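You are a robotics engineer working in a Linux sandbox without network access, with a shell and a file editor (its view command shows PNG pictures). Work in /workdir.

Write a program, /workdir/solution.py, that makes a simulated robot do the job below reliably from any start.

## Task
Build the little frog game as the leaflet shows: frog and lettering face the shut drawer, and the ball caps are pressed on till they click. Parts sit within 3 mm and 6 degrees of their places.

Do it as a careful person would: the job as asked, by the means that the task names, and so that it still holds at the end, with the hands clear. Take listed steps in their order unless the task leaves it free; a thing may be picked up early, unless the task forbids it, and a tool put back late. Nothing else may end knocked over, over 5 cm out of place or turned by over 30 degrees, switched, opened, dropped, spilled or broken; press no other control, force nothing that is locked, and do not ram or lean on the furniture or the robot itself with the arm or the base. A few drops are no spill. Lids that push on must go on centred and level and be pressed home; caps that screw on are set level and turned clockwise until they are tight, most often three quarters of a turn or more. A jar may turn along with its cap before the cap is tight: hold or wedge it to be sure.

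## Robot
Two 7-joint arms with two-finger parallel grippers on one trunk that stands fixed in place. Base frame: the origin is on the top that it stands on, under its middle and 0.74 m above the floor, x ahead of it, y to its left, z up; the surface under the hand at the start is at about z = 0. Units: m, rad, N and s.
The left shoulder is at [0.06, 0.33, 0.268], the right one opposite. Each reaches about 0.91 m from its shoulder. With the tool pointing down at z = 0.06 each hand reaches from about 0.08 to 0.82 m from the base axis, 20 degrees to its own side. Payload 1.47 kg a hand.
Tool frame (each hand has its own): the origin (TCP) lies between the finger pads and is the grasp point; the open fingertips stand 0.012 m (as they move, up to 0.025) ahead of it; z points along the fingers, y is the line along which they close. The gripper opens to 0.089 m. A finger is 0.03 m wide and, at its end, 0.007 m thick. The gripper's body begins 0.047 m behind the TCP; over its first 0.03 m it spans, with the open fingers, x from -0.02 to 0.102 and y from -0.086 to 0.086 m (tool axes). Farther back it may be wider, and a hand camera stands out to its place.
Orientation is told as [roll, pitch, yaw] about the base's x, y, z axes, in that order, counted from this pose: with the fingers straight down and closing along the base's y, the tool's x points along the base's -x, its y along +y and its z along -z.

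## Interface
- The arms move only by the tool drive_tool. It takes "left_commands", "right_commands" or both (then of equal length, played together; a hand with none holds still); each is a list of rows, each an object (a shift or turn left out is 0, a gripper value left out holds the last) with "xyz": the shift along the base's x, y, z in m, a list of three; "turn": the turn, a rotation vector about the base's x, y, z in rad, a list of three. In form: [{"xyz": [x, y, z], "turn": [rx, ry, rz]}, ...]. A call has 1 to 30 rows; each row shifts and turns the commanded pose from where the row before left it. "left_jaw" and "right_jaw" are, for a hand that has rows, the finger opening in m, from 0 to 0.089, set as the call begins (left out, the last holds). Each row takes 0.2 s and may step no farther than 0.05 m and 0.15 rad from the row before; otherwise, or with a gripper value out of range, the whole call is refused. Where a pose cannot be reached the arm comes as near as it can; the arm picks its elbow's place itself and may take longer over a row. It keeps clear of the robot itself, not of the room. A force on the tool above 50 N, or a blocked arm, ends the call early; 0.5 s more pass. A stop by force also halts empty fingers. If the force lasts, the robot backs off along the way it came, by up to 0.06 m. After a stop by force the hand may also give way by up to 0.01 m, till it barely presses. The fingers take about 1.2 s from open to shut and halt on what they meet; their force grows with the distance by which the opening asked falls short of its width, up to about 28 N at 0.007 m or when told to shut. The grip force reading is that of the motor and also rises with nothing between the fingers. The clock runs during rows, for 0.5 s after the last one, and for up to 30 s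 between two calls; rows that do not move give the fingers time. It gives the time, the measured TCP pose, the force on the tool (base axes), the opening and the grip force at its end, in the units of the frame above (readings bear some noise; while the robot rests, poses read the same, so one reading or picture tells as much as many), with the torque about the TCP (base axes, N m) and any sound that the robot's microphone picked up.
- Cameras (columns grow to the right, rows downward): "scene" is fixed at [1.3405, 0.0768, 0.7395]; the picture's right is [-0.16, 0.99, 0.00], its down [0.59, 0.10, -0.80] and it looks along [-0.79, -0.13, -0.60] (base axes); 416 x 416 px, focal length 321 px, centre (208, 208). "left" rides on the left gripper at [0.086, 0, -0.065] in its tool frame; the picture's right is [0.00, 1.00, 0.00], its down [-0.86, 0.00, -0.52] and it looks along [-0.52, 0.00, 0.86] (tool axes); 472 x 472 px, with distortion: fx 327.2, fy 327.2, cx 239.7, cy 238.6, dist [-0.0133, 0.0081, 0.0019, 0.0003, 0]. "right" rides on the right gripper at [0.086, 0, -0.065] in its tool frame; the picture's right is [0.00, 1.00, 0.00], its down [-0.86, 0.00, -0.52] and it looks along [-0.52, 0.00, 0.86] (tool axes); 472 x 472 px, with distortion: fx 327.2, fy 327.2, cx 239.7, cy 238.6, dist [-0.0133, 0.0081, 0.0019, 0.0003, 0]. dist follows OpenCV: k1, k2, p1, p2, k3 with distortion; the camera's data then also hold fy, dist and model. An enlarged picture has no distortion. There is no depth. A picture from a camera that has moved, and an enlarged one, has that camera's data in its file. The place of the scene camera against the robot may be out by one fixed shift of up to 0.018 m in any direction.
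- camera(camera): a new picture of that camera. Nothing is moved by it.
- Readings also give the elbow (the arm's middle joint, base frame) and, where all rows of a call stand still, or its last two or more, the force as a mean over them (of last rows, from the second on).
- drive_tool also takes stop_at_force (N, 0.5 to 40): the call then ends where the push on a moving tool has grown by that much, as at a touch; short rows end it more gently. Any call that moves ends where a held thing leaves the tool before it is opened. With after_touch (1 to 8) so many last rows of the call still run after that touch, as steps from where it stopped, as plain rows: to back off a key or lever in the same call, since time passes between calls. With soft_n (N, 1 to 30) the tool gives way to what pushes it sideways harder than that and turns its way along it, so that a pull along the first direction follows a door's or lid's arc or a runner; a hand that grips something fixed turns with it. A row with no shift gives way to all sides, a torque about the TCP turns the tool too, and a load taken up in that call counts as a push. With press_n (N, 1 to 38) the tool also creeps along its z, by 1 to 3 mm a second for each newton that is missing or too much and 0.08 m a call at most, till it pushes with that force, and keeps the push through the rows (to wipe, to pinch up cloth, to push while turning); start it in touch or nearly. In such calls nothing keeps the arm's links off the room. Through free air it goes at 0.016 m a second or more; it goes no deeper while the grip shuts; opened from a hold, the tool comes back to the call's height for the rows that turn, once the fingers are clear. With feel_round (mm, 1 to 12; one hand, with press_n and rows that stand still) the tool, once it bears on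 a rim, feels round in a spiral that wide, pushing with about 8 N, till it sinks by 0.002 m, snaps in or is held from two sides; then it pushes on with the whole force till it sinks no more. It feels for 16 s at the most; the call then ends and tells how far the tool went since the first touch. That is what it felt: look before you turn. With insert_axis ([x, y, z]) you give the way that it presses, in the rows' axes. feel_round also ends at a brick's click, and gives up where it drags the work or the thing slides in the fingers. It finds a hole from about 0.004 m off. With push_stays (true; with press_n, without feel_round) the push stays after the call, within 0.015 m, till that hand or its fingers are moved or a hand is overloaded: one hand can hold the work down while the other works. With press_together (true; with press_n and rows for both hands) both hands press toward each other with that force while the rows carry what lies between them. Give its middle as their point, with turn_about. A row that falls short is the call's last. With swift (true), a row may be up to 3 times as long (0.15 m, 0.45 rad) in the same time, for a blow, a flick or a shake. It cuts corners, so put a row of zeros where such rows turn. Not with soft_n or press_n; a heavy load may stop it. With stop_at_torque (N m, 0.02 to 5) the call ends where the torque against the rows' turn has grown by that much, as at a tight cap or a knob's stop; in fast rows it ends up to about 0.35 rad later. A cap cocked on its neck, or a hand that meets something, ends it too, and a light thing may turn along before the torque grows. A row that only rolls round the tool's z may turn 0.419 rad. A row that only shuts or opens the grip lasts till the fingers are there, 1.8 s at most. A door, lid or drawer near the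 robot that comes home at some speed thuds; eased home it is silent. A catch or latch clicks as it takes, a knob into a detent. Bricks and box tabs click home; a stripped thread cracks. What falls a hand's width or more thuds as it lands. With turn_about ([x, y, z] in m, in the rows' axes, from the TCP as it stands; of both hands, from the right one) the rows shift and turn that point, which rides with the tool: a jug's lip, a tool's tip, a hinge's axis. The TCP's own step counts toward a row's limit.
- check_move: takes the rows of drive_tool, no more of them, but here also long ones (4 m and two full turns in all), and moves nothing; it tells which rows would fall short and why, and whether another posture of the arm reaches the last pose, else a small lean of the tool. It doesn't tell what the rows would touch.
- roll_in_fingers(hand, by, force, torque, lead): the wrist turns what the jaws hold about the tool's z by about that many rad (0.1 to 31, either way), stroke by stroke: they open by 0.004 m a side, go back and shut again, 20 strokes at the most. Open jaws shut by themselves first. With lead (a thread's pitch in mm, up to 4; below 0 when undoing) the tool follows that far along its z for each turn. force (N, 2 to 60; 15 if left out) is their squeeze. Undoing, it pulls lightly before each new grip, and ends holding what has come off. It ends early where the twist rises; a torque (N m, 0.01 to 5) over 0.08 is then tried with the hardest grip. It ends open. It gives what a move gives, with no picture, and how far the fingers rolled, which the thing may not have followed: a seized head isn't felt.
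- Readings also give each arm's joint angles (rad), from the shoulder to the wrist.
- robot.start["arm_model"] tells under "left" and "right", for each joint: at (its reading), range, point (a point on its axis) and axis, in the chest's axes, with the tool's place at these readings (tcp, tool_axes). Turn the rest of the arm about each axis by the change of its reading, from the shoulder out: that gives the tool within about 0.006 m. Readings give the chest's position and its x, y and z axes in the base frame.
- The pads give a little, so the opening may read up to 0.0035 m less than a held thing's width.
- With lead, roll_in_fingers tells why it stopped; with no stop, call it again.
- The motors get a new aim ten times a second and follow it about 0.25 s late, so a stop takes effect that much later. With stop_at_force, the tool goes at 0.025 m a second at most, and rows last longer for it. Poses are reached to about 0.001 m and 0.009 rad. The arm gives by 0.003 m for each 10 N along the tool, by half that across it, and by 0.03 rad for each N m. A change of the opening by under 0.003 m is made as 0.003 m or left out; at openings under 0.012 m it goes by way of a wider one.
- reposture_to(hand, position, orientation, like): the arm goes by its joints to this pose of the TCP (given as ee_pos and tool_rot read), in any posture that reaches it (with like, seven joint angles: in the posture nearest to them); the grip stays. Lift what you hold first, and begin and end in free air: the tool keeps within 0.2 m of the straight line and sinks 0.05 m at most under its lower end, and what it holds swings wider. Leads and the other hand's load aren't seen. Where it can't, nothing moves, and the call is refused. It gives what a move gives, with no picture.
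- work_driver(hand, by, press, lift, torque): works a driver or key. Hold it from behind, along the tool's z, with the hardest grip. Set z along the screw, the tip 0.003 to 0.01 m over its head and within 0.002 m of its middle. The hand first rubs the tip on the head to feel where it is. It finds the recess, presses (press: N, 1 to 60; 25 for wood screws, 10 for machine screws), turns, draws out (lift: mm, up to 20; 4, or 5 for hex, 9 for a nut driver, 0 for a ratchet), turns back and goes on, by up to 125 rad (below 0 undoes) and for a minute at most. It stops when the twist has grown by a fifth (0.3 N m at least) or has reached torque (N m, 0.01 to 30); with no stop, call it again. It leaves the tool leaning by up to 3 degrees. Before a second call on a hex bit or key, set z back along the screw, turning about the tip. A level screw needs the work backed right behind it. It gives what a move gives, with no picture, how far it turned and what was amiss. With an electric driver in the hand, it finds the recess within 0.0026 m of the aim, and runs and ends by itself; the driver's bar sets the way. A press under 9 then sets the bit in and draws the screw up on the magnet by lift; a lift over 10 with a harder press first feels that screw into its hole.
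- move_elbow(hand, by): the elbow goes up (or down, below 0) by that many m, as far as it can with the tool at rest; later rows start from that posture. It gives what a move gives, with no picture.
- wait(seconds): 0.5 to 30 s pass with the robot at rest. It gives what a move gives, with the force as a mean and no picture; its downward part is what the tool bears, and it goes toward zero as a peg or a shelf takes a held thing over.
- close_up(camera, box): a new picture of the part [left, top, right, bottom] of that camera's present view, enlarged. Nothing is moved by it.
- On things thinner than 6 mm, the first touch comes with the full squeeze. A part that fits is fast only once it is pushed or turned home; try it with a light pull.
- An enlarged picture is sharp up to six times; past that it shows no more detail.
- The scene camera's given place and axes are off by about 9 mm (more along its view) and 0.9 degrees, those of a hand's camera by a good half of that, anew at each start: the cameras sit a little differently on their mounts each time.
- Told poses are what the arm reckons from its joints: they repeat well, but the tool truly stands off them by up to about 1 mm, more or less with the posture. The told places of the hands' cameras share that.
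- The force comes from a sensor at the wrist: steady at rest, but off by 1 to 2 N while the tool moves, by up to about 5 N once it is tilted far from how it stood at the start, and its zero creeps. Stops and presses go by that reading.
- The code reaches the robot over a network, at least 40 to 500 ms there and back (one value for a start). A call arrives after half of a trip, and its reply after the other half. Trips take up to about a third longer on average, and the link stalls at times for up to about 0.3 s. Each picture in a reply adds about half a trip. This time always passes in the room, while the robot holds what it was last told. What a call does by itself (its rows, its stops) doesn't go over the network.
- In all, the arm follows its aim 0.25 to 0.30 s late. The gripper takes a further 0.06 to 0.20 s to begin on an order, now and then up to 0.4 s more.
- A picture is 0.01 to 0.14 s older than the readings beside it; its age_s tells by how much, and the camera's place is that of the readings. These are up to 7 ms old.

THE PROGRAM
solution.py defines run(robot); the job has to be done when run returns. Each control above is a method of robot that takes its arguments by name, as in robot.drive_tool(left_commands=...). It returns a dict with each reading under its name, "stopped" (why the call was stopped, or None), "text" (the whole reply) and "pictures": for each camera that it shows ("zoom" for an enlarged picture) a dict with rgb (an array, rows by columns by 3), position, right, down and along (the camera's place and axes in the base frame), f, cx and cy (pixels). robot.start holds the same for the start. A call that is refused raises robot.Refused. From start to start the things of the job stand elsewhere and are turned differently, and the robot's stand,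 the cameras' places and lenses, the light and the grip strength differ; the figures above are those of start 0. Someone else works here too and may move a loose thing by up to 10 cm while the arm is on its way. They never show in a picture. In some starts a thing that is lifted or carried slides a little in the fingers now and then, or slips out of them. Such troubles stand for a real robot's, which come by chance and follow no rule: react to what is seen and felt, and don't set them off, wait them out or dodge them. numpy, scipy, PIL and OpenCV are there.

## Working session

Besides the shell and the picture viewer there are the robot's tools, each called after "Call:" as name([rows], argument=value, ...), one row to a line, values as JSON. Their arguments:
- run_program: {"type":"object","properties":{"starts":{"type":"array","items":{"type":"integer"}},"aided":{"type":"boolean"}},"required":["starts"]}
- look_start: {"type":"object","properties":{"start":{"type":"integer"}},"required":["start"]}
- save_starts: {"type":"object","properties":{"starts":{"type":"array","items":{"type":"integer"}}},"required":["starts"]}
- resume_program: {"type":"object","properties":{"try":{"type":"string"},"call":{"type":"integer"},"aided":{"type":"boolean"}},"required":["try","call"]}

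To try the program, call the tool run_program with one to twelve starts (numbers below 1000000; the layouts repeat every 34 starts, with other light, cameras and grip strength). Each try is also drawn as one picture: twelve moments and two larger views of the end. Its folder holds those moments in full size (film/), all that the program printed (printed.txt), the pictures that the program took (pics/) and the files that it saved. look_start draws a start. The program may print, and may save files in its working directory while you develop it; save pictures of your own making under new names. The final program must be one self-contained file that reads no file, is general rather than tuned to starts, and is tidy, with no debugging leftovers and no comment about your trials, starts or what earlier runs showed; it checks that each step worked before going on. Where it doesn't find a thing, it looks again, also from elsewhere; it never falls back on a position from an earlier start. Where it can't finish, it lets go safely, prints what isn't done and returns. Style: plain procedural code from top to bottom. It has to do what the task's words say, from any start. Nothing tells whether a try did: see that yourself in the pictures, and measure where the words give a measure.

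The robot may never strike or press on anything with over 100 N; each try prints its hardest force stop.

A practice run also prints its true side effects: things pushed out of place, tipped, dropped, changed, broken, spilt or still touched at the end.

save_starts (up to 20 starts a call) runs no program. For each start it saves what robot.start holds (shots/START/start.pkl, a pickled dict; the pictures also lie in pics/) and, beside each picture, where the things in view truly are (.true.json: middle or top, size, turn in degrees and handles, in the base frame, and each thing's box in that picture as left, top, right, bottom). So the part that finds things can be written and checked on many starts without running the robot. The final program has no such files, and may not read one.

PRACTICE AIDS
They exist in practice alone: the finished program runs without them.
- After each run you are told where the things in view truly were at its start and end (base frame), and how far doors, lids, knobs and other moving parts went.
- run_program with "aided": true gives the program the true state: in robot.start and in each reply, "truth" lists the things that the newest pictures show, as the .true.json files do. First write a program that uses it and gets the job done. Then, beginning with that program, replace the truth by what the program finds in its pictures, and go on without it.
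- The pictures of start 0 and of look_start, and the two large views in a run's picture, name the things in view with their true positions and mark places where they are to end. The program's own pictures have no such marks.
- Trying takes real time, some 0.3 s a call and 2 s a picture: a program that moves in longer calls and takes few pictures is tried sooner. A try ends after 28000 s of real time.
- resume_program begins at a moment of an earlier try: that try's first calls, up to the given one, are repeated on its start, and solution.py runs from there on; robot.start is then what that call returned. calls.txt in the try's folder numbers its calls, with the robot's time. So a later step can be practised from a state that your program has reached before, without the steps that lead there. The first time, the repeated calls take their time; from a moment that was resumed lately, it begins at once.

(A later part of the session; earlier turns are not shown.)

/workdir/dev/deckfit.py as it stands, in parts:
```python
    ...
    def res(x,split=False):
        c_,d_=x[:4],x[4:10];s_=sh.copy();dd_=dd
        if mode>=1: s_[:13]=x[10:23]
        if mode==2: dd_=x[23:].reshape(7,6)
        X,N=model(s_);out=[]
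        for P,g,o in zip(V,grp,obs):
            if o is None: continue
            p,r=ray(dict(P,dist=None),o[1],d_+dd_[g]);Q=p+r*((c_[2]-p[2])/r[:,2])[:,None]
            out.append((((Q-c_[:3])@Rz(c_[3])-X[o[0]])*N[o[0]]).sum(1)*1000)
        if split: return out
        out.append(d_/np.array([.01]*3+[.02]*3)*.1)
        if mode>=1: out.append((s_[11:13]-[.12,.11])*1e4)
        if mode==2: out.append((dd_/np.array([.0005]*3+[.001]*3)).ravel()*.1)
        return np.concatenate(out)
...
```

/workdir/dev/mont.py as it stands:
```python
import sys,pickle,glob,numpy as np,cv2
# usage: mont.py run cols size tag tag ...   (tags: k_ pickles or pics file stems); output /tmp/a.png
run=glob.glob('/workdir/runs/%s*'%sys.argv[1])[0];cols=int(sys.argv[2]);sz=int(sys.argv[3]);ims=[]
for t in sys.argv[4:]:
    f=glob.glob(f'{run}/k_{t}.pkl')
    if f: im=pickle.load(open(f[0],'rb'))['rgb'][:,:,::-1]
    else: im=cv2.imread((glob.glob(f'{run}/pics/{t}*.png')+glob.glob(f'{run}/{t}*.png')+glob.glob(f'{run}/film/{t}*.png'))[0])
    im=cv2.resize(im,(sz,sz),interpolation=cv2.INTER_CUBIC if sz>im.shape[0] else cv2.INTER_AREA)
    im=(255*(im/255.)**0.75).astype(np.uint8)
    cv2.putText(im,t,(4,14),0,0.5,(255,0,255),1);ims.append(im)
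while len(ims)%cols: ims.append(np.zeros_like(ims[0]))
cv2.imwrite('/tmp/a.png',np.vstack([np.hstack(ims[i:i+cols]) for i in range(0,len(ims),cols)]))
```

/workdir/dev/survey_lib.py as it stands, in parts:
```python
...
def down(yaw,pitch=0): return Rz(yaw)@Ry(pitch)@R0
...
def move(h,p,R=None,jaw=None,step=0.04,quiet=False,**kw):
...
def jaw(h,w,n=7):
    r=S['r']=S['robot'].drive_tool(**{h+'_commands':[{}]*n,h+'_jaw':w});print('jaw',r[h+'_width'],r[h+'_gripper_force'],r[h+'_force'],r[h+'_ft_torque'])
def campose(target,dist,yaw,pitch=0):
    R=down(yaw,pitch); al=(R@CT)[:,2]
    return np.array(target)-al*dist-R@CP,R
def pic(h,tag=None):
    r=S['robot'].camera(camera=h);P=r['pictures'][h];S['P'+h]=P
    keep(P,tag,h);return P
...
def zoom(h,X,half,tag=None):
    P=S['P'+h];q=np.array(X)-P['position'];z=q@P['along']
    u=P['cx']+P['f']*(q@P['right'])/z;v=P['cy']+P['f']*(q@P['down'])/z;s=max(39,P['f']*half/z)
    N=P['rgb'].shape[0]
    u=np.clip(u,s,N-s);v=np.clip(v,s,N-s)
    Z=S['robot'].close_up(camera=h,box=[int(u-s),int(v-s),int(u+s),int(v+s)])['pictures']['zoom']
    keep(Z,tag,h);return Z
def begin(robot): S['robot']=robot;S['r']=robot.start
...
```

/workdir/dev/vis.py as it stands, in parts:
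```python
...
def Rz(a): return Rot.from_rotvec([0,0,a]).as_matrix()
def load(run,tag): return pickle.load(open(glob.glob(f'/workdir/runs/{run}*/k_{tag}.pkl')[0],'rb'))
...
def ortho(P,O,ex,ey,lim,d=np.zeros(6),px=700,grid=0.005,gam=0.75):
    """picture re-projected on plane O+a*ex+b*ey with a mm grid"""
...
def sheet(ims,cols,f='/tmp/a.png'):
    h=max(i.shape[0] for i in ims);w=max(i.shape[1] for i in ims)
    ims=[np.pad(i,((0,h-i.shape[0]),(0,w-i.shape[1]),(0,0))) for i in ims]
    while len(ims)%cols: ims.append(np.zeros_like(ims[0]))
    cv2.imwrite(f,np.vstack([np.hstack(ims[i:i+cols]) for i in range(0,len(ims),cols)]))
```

View /tmp/a.png

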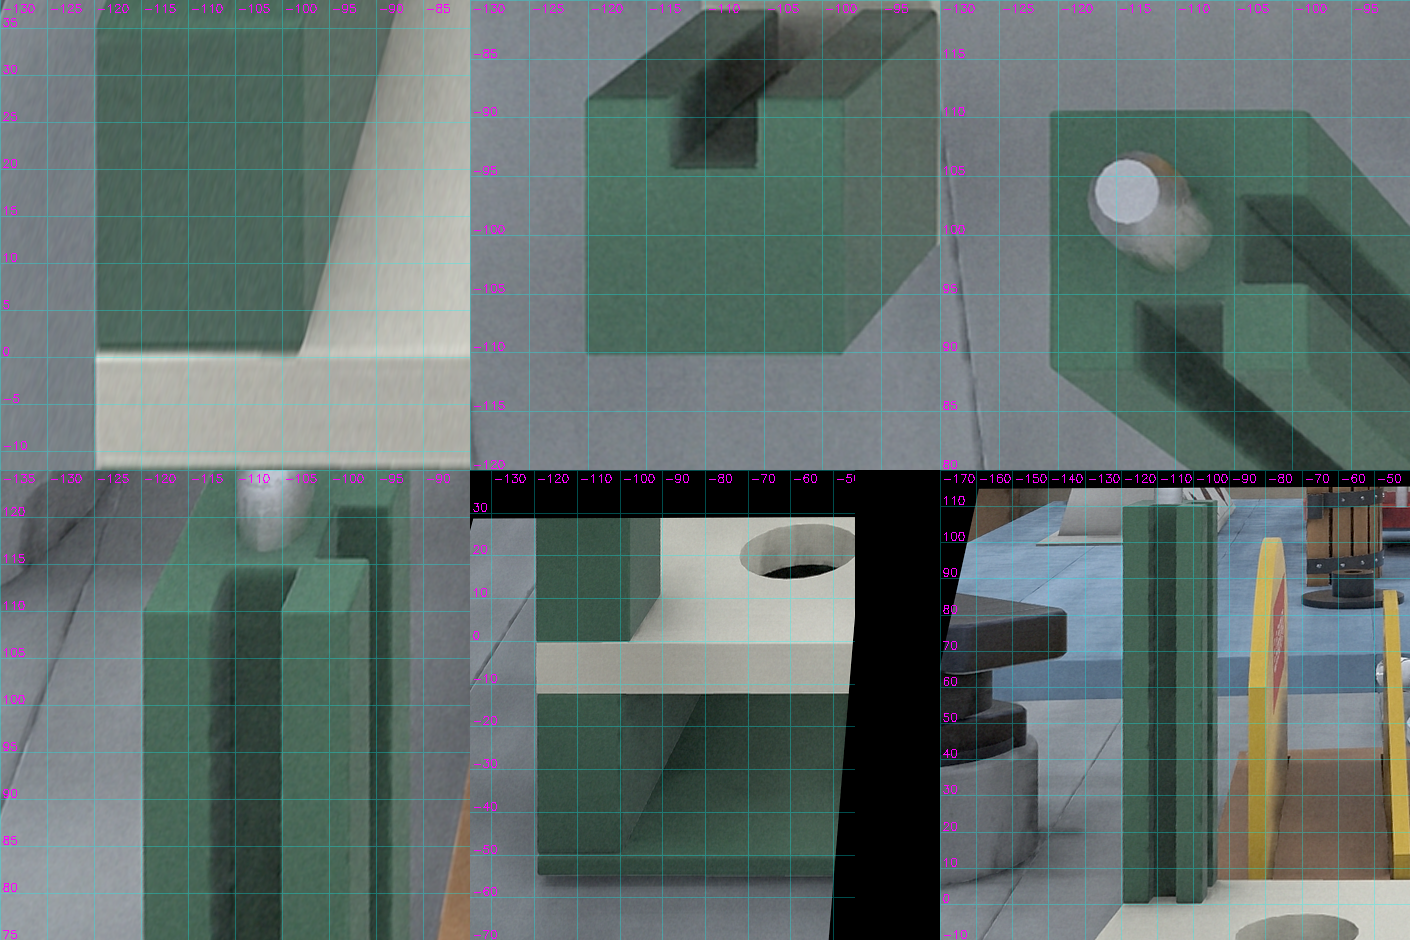

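```bash
cd /workdir
cat > dev/t.py <<'E'
def run(robot):
    begin(robot)
    move('left',[0.25,0.55,0.35],down(0.9))
    def see(tag,X,d,yaw,pitch,half,more=()):
        move('right',*campose(X,d,np.radians(yaw),np.radians(pitch)),quiet=True)
        pic('right');zoom('right',X,half,tag)
        for i,(Y,h) in enumerate(more): zoom('right',Y,h,tag+str(i))
    X=np.array([0.693,-0.201,0.02]);R=Rz(np.radians(-140));k=X+R@[0,-.1,0]
    see('dT',X,.36,-140,31,.135,[(k,.04),(X+R@[.1,-.09,0],.04),(X+R@[.1,.11,0],.04)])
    see('dF',X,.36,-50,-20,.14,[(k,.04),(X+R@[.1,-.09,0],.04),(X+R@[-.1,-.09,0],.04)])
    see('dS',X,.36,-140,-10,.14,[(k,.04)])
    X=np.array([0.601,-0.443,0.033])
    see('fT',X,.25,-69,31,.045)
    see('fA',X,.25,-159,-25,.045)
    see('fB',X,.25,-69,-20,.045)
    move('right',[.5,-.3,.3],quiet=True)
    X=np.array([0.454,-0.32,0.0125])
    see('cT',X,.22,-141,31,.025)
    see('cA',X,.3,-141,-5,.025)
    X=np.array([0.808,-0.357,0.0125])
    see('cB',X,.25,-92,-20,.025)
    X=np.array([0.632,-0.012,0.015])
    move('right',[.6,-.1,.3],quiet=True)
    see('wT',X,.22,-143,31,.04)
    see('wA',X,.22,-143,-20,.04)
    see('wB',X,.22,-53,-10,.04)
E
cat dev/survey_lib.py dev/t.py > solution.py
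cd dev; sed -i 's/out.append(d_\/np.array(\[.01\]\*3+\[.02\]\*3)\*.1)/out.append(d_\/np.array([.01]*3+[.02]*3)*.1);out.append([(c_[2]-.055)*1e5])/' deckfit.py; python3 deckfit.py | tail -11
```

```text
5 [ 0.4154 -0.0919  0.0579  0.6484] [-0.5056  0.0178  6.1619  9.265  -6.1211 10.833 ] [0.09 0.09 0.13 0.23 0.25 0.27 0.16 0.18 0.11]
6 [ 0.4153 -0.0919  0.055   0.6486] [-0.2862 -0.9484  7.0202  8.4342 -6.6026 10.5548] [0.06 0.06 0.06 0.09 0.1  0.11 0.09 0.08 0.04]
7 [ 0.4153 -0.0919  0.055   0.6486] [-0.2704 -0.9803  7.0382  8.3643 -6.6334 10.533 ] [0.07 0.06 0.06 0.1  0.1  0.12 0.09 0.07 0.04]
[ 68.315  -64.293    1.977   64.2713  15.9468  23.6026   4.1956   4.5659  26.0957   4.5721   6.638  120.447  110.3985]
[[-0.1415  0.3768  0.5682 -0.2339 -0.0008  0.4432]
 [-0.0523  0.6219  0.4199 -0.3603  0.0558  0.0841]
 [-0.0888  0.598   0.5027 -0.2931  0.0171 -0.1259]
 [ 0.5074 -0.9437 -0.2476  0.1488 -0.1131 -0.5456]
 [-0.0234 -1.1575 -0.6649  0.0734 -0.2371 -0.1649]
 [ 0.205  -0.5501 -0.2957  0.0098 -0.111  -0.1119]
 [-0.1704  0.057   0.5754 -0.239  -0.1195  0.1233]]
```

Call:
run_program(starts=[0])

```text
start 0: the program ran to its end; ended at 69 s after 46 calls; force stops 0; side effects: none; picture: runs/008_start0/film.png
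truly, at the start (base frame, m): game case middle [0.416, -0.094, 0.089], turned 38.0 degrees; back board middle [0.138, 0.074, 0.07], turned 135.0 degrees; side board middle [0.173, 0.11, 0.053], turned 135.0 degrees; side board middle [0.209, 0.145, 0.053], turned 135.0 degrees; frog middle [0.601, -0.443, 0.033], turned 111.0 degrees; mill post middle [0.368, 0.163, 0.03], turned 135.0 degrees; bridge middle [0.283, 0.247, 0.033], turned -135.0 degrees; mill post middle [0.332, 0.198, 0.03], turned 135.0 degrees; bridge middle [0.23, 0.301, 0.033], turned -135.0 degrees; mill wheel middle [0.632, -0.012, 0.015], turned -143.0 degrees; score drawer middle [0.693, -0.201, 0.019], turned -140.0 degrees; ball cap middle [0.454, -0.32, 0.013], turned 39.0 degrees; ball cap middle [0.808, -0.357, 0.013], turned -92.0 degrees; leaflet middle [0.452, -0.537, 0.133], turned 141.0 degrees
truly, at the end (base frame, m): game case middle [0.416, -0.094, 0.089], turned 38.0 degrees; back board middle [0.138, 0.074, 0.07], turned 135.0 degrees; side board middle [0.173, 0.11, 0.053], turned 135.0 degrees; side board middle [0.209, 0.145, 0.053], turned 135.0 degrees; frog middle [0.601, -0.443, 0.033], turned 111.0 degrees; mill post middle [0.368, 0.163, 0.03], turned 135.0 degrees; bridge middle [0.283, 0.247, 0.033], turned -135.0 degrees; mill post middle [0.332, 0.198, 0.03], turned 135.0 degrees; bridge middle [0.23, 0.301, 0.033], turned -135.0 degrees; mill wheel middle [0.632, -0.012, 0.015], turned -143.0 degrees; score drawer middle [0.693, -0.201, 0.019], turned -140.0 degrees; ball cap middle [0.454, -0.32, 0.013], turned 39.0 degrees; ball cap middle [0.808, -0.357, 0.013], turned -92.0 degrees
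l t 3.8 [0.2496 0.5491 0.3497] err [-0.4 -0.9 -0.3] rot 0.002 F [0.0, 0.1, 0.0] T [0.0, 0.01, 0.0] w 0.0888 0.1 j7 -2.314
```

```bash
cd /workdir; python3 dev/mont.py 008 4 350 dT dF dS dT0 dF0 dF1 fT fA fB cT cA cB wT wA wB dS0
```

```text
(no output)
```

View /tmp/a.png

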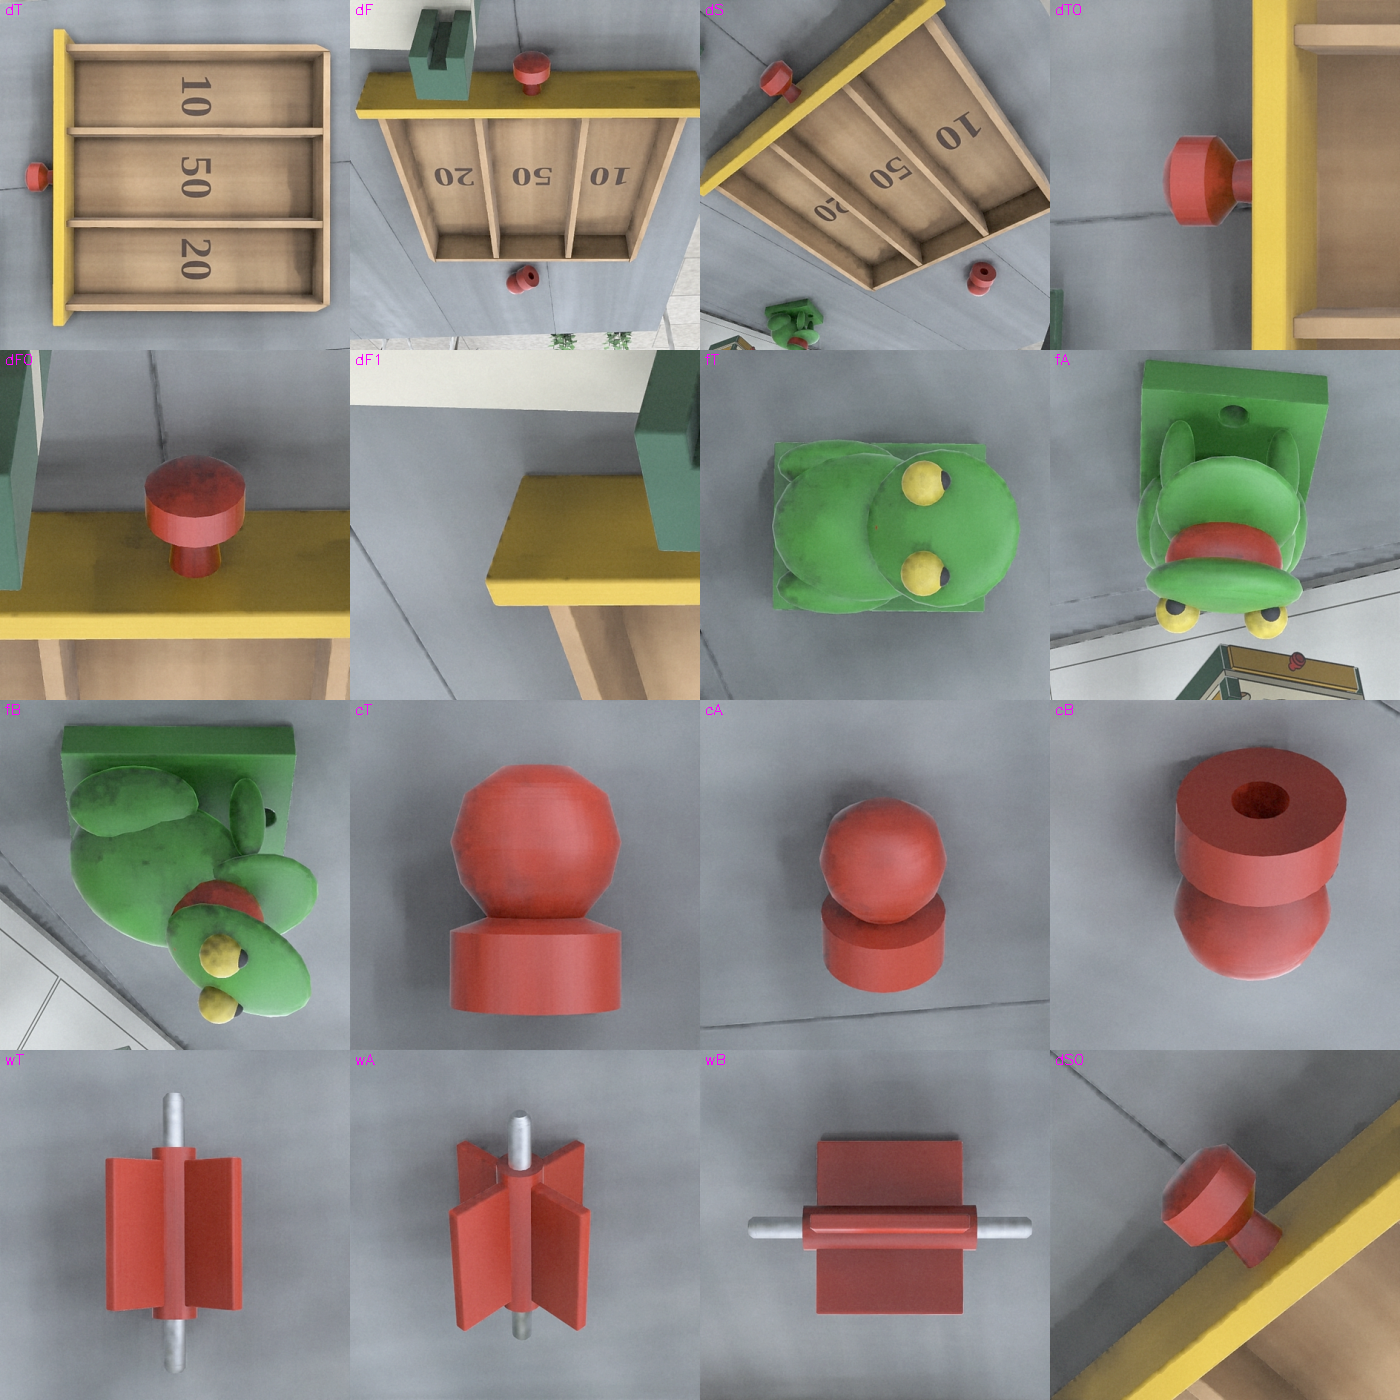

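```bash
cd /workdir/dev; cat > /tmp/o.py <<'E'
import sys;sys.path.insert(0,'/workdir/dev')
from vis import *
d=np.array([-.3,-1,6.5,8.4,-6.6,4])/1000
def o(t,O,yaw,n,h,lim,run='008',**k):
    P=load(run,t);ex,ey,ez=Rz(np.radians(yaw)).T
    a,b,e={'z':(ex,ey,ez),'y':(ex,ez,ey),'x':(ey,ez,ex)}[n]
    return ortho(P,np.array([O[0],O[1],0])+e*h,a,b,lim,d,**k)
D=(.693,-.201);F=(.601,-.443)
if __name__=='__main__':
  sheet([o('dT',D,-140,'z',.034,(-.12,.12,-.12,.12),grid=.01,px=700),o('dT2',D,-140,'z',.034,(.07,.11,.08,.12),px=350).repeat(2,0).repeat(2,1),
  o('dT1',D,-140,'z',.037,(.07,.12,-.11,-.06),px=700),o('dT0',D,-140,'z',.0185,(-.04,.04,-.13,-.05),px=700)],2)
E
python3 /tmp/o.py
```

```text
(no output)
```

View /tmp/a.png

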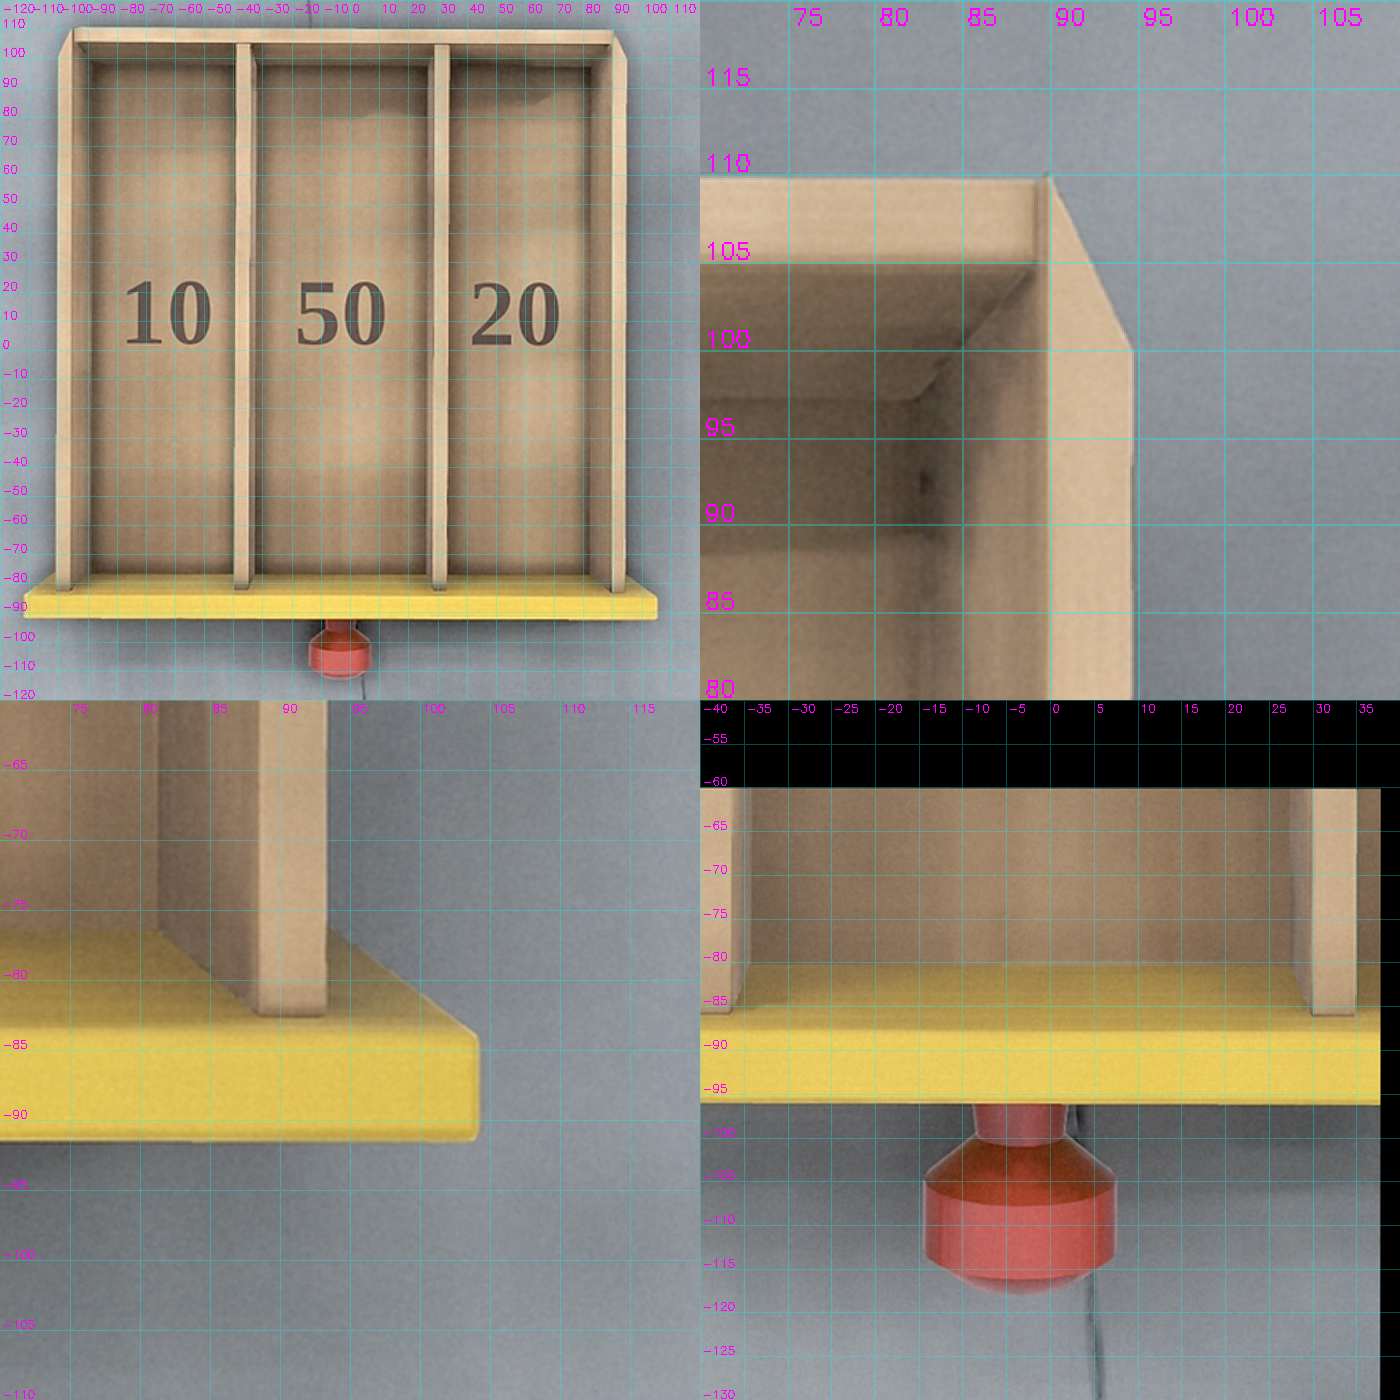

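```bash
cd /workdir/dev; cp /tmp/o.py og.py; cat > /tmp/o2.py <<'E'
import sys;sys.path.insert(0,'/workdir/dev')
from og import *
C=(.454,-.32);Wh=(.632,-.012)
sheet([o('fT',F,111,'z',.008,(-.04,.04,-.04,.04),px=470),o('fB',F,111,'x',0,(-.04,.04,-.005,.075),px=470),o('fA',F,111,'y',-.025,(-.04,.04,-.005,.075),px=470),
o('cT',C,39,'z',.0125,(-.0225,.0225,-.0225,.0225),px=470),o('wT',Wh,-143,'z',.0145,(-.035,.035,-.035,.035),px=470),o('wA',Wh,-143,'x',-.016,(-.025,.025,-.01,.04),px=470),
o('fA',F,111,'z',.008,(-.03,.03,-.04,.02),px=470),o('dF',D,-140,'y',-.091,(-.06,.12,-.02,.06),px=470,grid=.01),o('cB',(.808,-.357),-92,'x',-.0175,(-.02,.02,-.005,.035),px=470)],3)
E
python3 /tmp/o2.py
```

```text
(no output)
```

View /tmp/a.png

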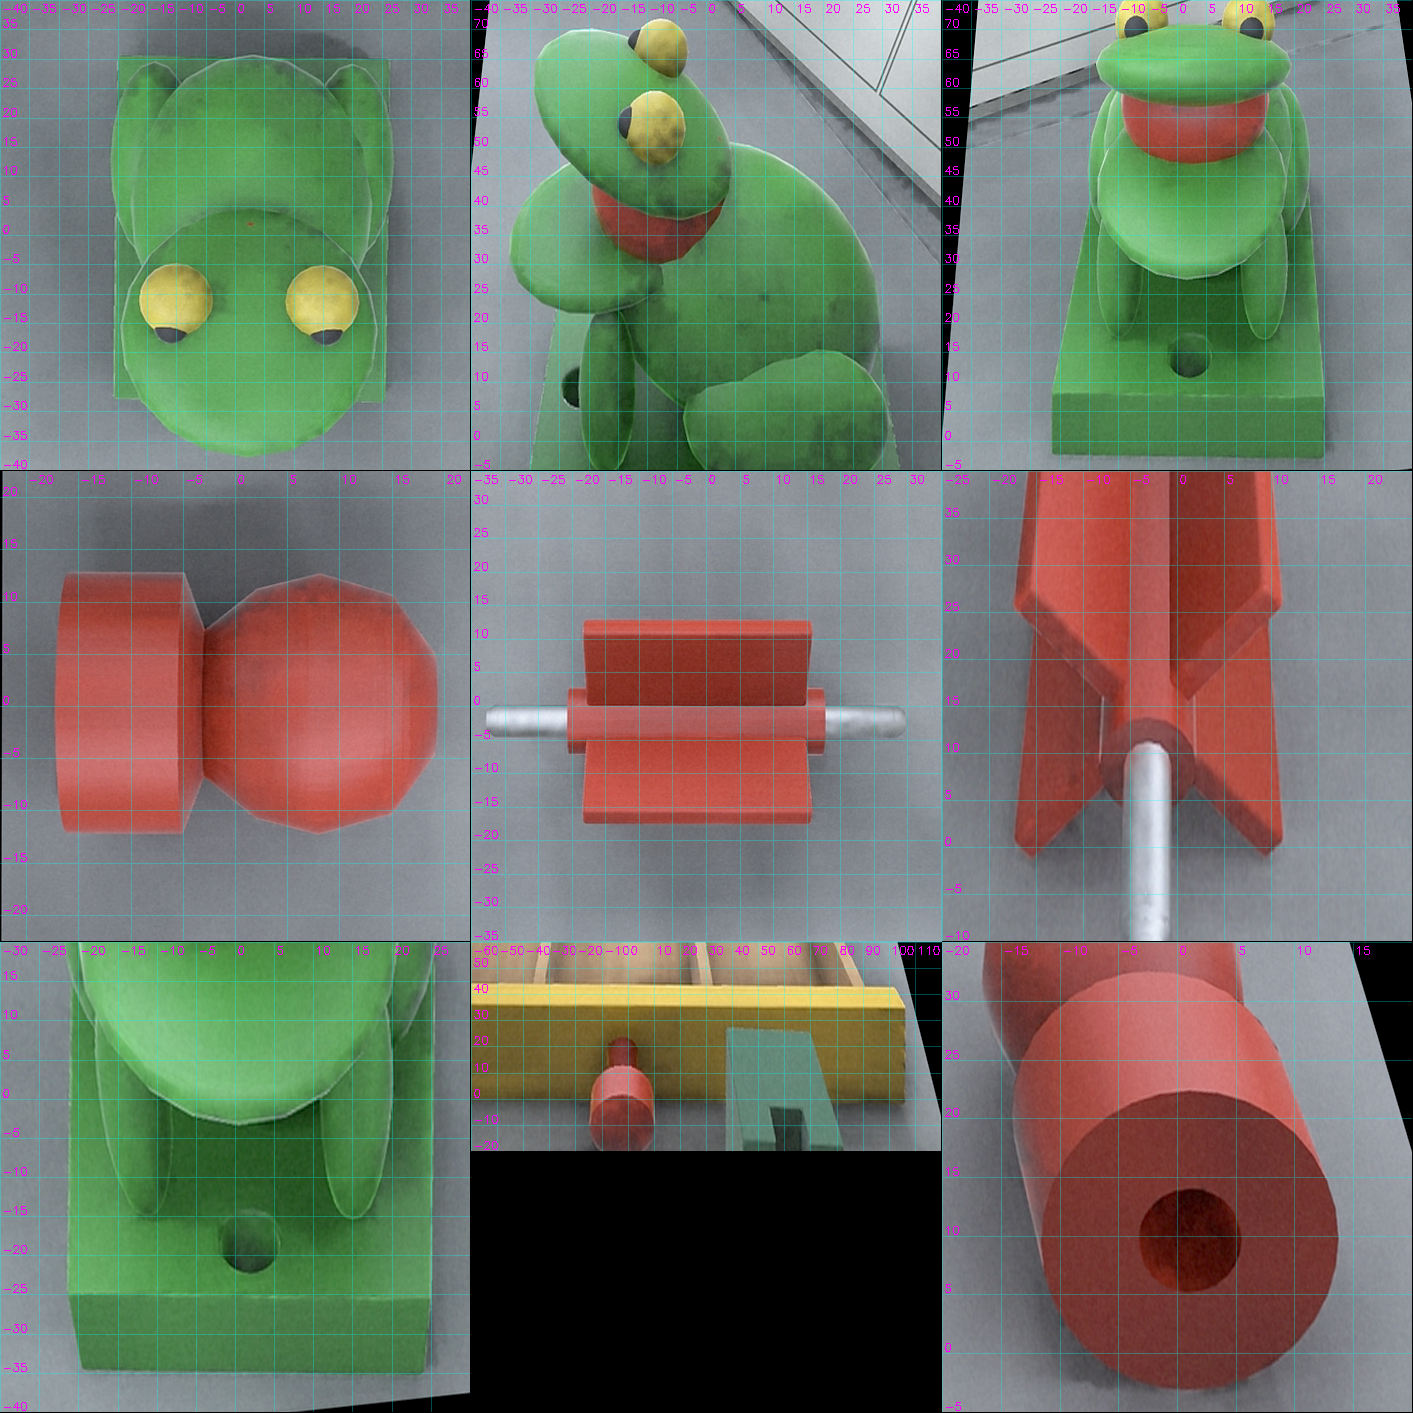

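```bash
cd /workdir
cat > dev/t.py <<'E'
def run(robot):
    begin(robot)
    def see(h,tag,X,d,yaw,pitch,half,more=()):
        move(h,*campose(X,d,np.radians(yaw),np.radians(pitch)))
        pic(h,tag+'w');zoom(h,X,half,tag)
        for i,(Y,s) in enumerate(more): zoom(h,Y,s,tag+str(i))
    move('right',[0.45,-0.35,0.35],down(-0.9))
    P=np.array([0.368,0.163,0.03]);B=np.array([0.283,0.247,0.033]);Sd=np.array([0.209,0.145,0.053]);Bk=np.array([0.138,0.074,0.08])
    see('left','sA',Sd,.36,225,-15,.12,[(Bk,.12),(B,.04)])
    see('left','pA',P,.25,135,-20,.035,[(B,.04)])
    see('left','pB',P,.25,225,-20,.035)
    see('left','pT',P,.25,135,31,.02,[(B,.04)])
    # lift a post, a bridge; look with the other hand
    def grab(X,yaw,z,tag,lift):
        move('left',[X[0],X[1],.2],down(np.radians(yaw)),jaw=.04)
        move('left',[X[0],X[1],z],down(np.radians(yaw)),stop_at_force=10)
        jaw('left',0.0)
        pic('left',tag+'g')
        move('left',[X[0],X[1],z+.03],down(np.radians(yaw)),stop_at_force=20)
        move('left',[X[0],X[1],z+lift],down(np.radians(yaw)))
        pic('left',tag+'h')
    grab(P,135,.05,'p',.15)
    Y=np.array([.55,-.05,.25])
    for k,(ly,yaw) in enumerate([(70,70),(160,70)]):
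        move('left',Y+[0,0,.02],down(np.radians(ly)))
        move('right',*campose(Y,.25,np.radians(yaw),np.radians(-55)))
        pic('right');zoom('right',Y,.04,'ph%d'%k)
E
cat dev/survey_lib.py dev/t.py > solution.py
```

```text
(no output)
```

Call:
run_program(starts=[0])

```text
start 0: the program ran to its end; ended at 63 s after 33 calls; force stops 0; side effects: rana post0 is still touched; picture: runs/009_start0/film.png
truly, at the start (base frame, m): game case middle [0.416, -0.094, 0.089], turned 38.0 degrees; back board middle [0.138, 0.074, 0.07], turned 135.0 degrees; side board middle [0.173, 0.11, 0.053], turned 135.0 degrees; side board middle [0.209, 0.145, 0.053], turned 135.0 degrees; frog middle [0.601, -0.443, 0.033], turned 111.0 degrees; mill post middle [0.368, 0.163, 0.03], turned 135.0 degrees; bridge middle [0.283, 0.247, 0.033], turned -135.0 degrees; mill post middle [0.332, 0.198, 0.03], turned 135.0 degrees; bridge middle [0.23, 0.301, 0.033], turned -135.0 degrees; mill wheel middle [0.632, -0.012, 0.015], turned -143.0 degrees; score drawer middle [0.693, -0.201, 0.019], turned -140.0 degrees; ball cap middle [0.454, -0.32, 0.013], turned 39.0 degrees; ball cap middle [0.808, -0.357, 0.013], turned -92.0 degrees; leaflet middle [0.452, -0.537, 0.133], turned 141.0 degrees
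truly, at the end (base frame, m): game case middle [0.416, -0.094, 0.089], turned 38.0 degrees; back board middle [0.138, 0.074, 0.07], turned 135.0 degrees; side board middle [0.173, 0.11, 0.053], turned 135.0 degrees; side board middle [0.209, 0.145, 0.053], turned 135.0 degrees; frog middle [0.601, -0.443, 0.033], turned 111.0 degrees; mill post middle [0.55, -0.05, 0.251], turned 159.0 degrees; bridge middle [0.283, 0.247, 0.033], turned -135.0 degrees; mill post middle [0.332, 0.198, 0.03], turned 135.0 degrees; bridge middle [0.23, 0.301, 0.033], turned -135.0 degrees; mill wheel middle [0.632, -0.012, 0.015], turned -143.0 degrees; score drawer middle [0.693, -0.201, 0.019], turned -140.0 degrees; ball cap middle [0.454, -0.32, 0.013], turned 39.0 degrees; ball cap middle [0.808, -0.357, 0.013], turned -92.0 degrees; leaflet middle [0.452, -0.537, 0.133], turned 141.0 degrees
r t 2.2 [ 0.4504 -0.3504  0.3503] err [ 0.4 -0.4  0.3] rot 0.003 F [-0.1, 0.3, -0.2] T [-0.04, -0.01, 0.0] w 0.0888 0.1 j7 -2.049  
l t 9.1 [0.3202 0.2586 0.2615] err [-1.6  0.8 -0.5] rot 0.008 F [0.0, 0.3, 0.4] T [-0.02, -0.02, 0.01] w 0.0888 0.0 j7 1.0  
l t 14.9 [0.4334 0.0974 0.1548] err [ 0.7 -0.9 -0.5] rot 0.006 F [0.3, 0.0, 0.1] T [-0.03, 0.04, 0.02] w 0.0888 0.2 j7 -0.202  
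l t 20.0 [0.4314 0.2281 0.1553] err [-1.3  0.4  0. ] rot 0.004 F [0.0, -0.1, 0.6] T [0.04, -0.02, 0.0] w 0.0888 0.1 j7 0.745  
l t 25.9 [0.3396 0.1901 0.1802] err [-0.3 -1.   0.3] rot 0.004 F [-0.3, 0.7, 0.1] T [-0.06, -0.02, -0.03] w 0.0888 0.0 j7 -0.173  
l t 29.5 [0.3691 0.1632 0.2007] err [1.1 0.2 0.7] rot 0.009 F [0.0, 0.0, -0.1] T [0.01, 0.01, -0.01] w 0.0404 0.2 j7 -0.11  
l t 36.5 [0.3671 0.1634 0.0491] err [-0.9  0.4 -0.9] rot 0.007 F [-0.2, 0.2, 0.2] T [-0.02, -0.03, 0.0] w 0.0404 0.1 j7 -0.246  
jaw 0.018 28.0 [-0.3, 0.1, 0.4] [-0.02, -0.05, 0.01]
l t 42.1 [0.3683 0.1635 0.0801] err [0.3 0.5 0.1] rot 0.004 F [-0.6, 0.1, -0.1] T [-0.01, -0.08, 0.01] w 0.018 27.9 j7 -0.197  
l t 43.7 [0.3679 0.1628 0.2005] err [-0.1 -0.2  0.5] rot 0.005 F [-0.3, 0.0, -0.1] T [0.0, -0.05, 0.01] w 0.018 28.4 j7 -0.105  
l t 47.0 [ 0.5501 -0.0495  0.2689] err [ 0.1  0.5 -1.1] rot 0.006 F [-0.3, 0.3, 0.0] T [-0.04, -0.05, 0.0] w 0.018 28.1 j7 -1.389  
r t 56.3 [ 0.4985 -0.1879  0.2983] err [-1.3  0.  -1.8] rot 0.006 F [0.5, 0.2, 0.9] T [-0.12, 0.08, 0.05] w 0.0888 0.1 j7 1.361  
l t 60.8 [ 0.5513 -0.0495  0.2699] err [ 1.3  0.5 -0.1] rot 0.007 F [-0.3, -0.1, -0.3] T [0.02, -0.04, 0.0] w 0.018 27.9 j7 0.101  
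r t 61.9 [ 0.4995 -0.1872  0.2994] err [-0.3  0.7 -0.7] rot 0.006 F [0.7, 0.2, 1.0] T [-0.13, 0.1, 0.06] w 0.0888 0.1 j7 1.353
```

```bash
cd /workdir; python3 dev/mont.py 009 4 350 sAw sA sA0 sA1 pA pA0 pB pT pT0 pg ph ph0 ph1 pAw 11_ 08_
```

```text
(no output)
```

View /tmp/a.png

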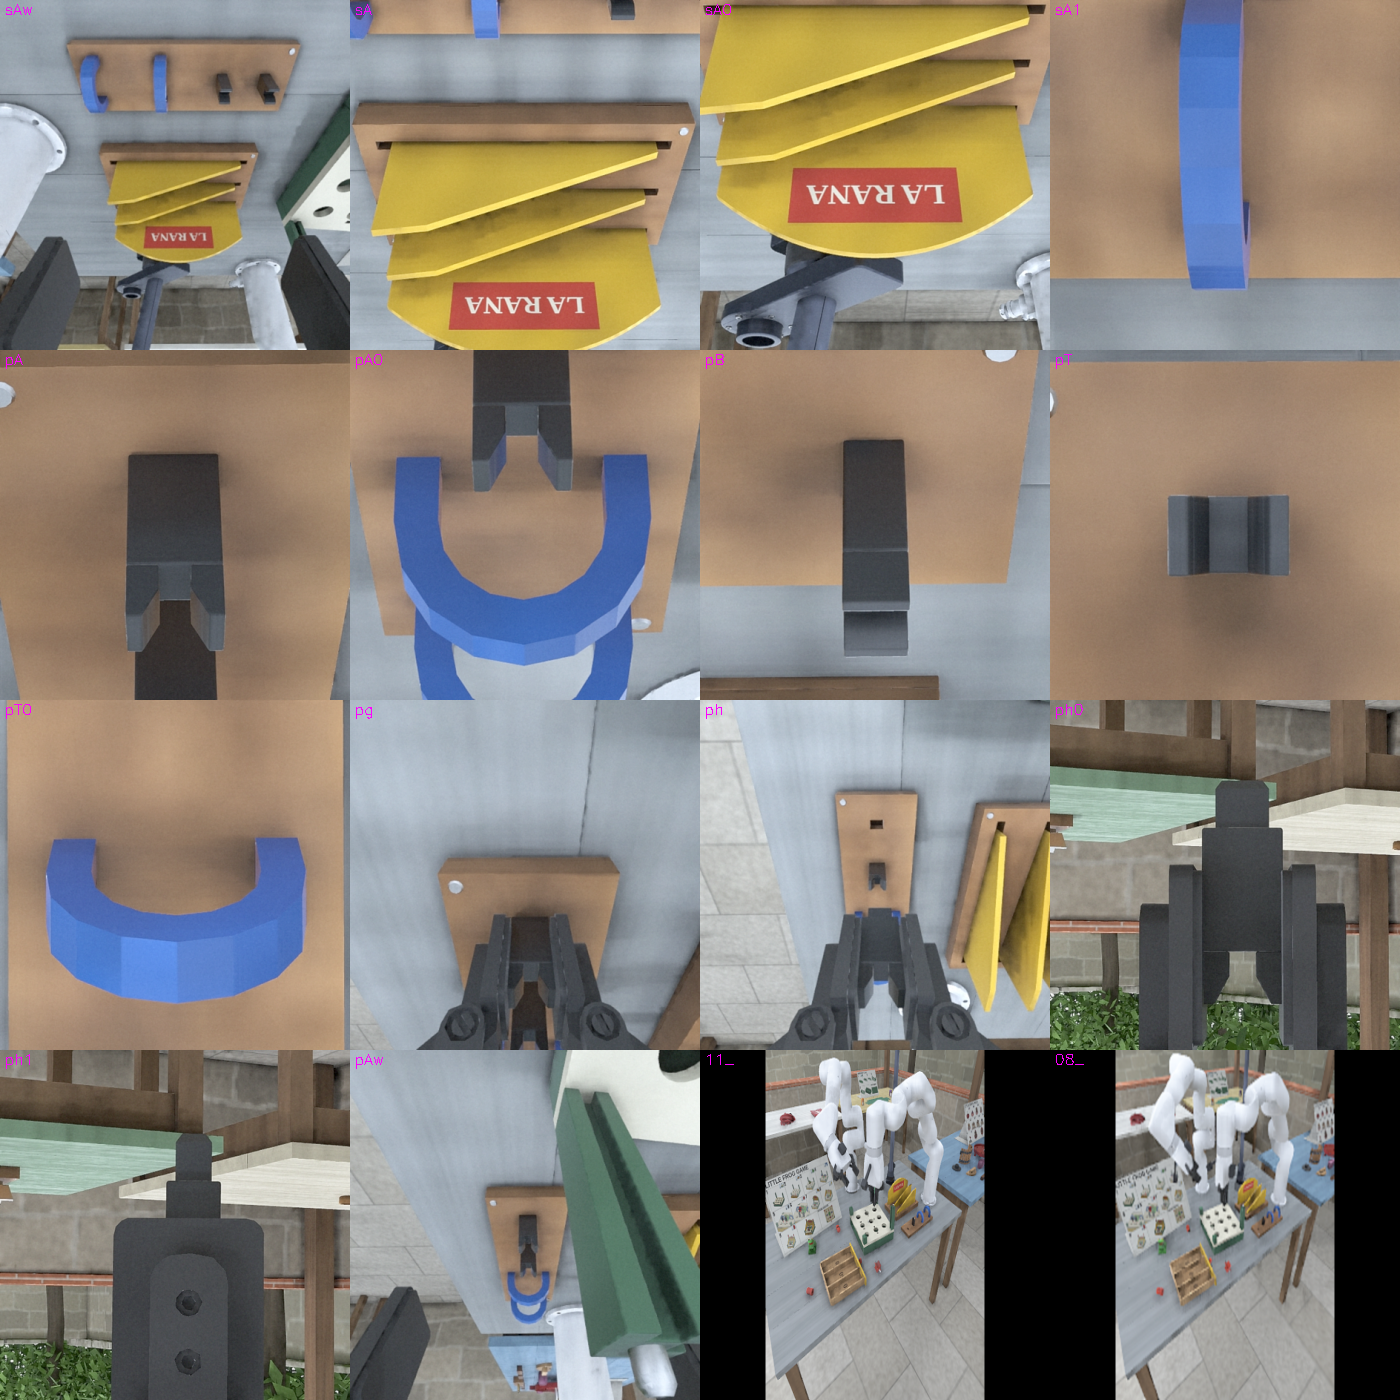

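```bash
cd /workdir/dev; cat > /tmp/o2.py <<'E'
import sys;sys.path.insert(0,'/workdir/dev')
import og
from og import *
P=(.368,.163);B=(.283,.247)
def l(*a,**k):
    og.d=np.zeros(6);return o(*a,run='009',**k)
def r(*a,**k):
    og.d=np.array([-.3,-1,6.5,8.4,-6.6,4])/1000;return o(*a,run='009',**k)
a=[l('sA',(.209,.145),135,'y',-.003,(-.12,.12,-.005,.115),px=940,grid=.01),l('sA0',(.138,.074),135,'y',-.003,(-.12,.12,.03,.15),px=940,grid=.01)]
b=[l('pA',P,135,'x',-.006,(-.025,.025,.01,.06),px=470),l('pA0',B,135,'x',-.006,(-.035,.035,.005,.075),px=470),r('ph0',(.55,-.05),70,'x',-.006,(-.025,.025,.22,.27),px=470),r('ph1',(.55,-.05),70,'x',-.006,(-.025,.025,.22,.27),px=470)]
sheet([np.hstack([a[0][:470,:940],b[0][:470,:470]]),np.hstack([a[1][:470,:940],b[1][:470,:470]]),np.hstack([b[2][:470,:470],b[3][:470,:470]])],1)
E
python3 /tmp/o2.py
```

```text
(no output)
```

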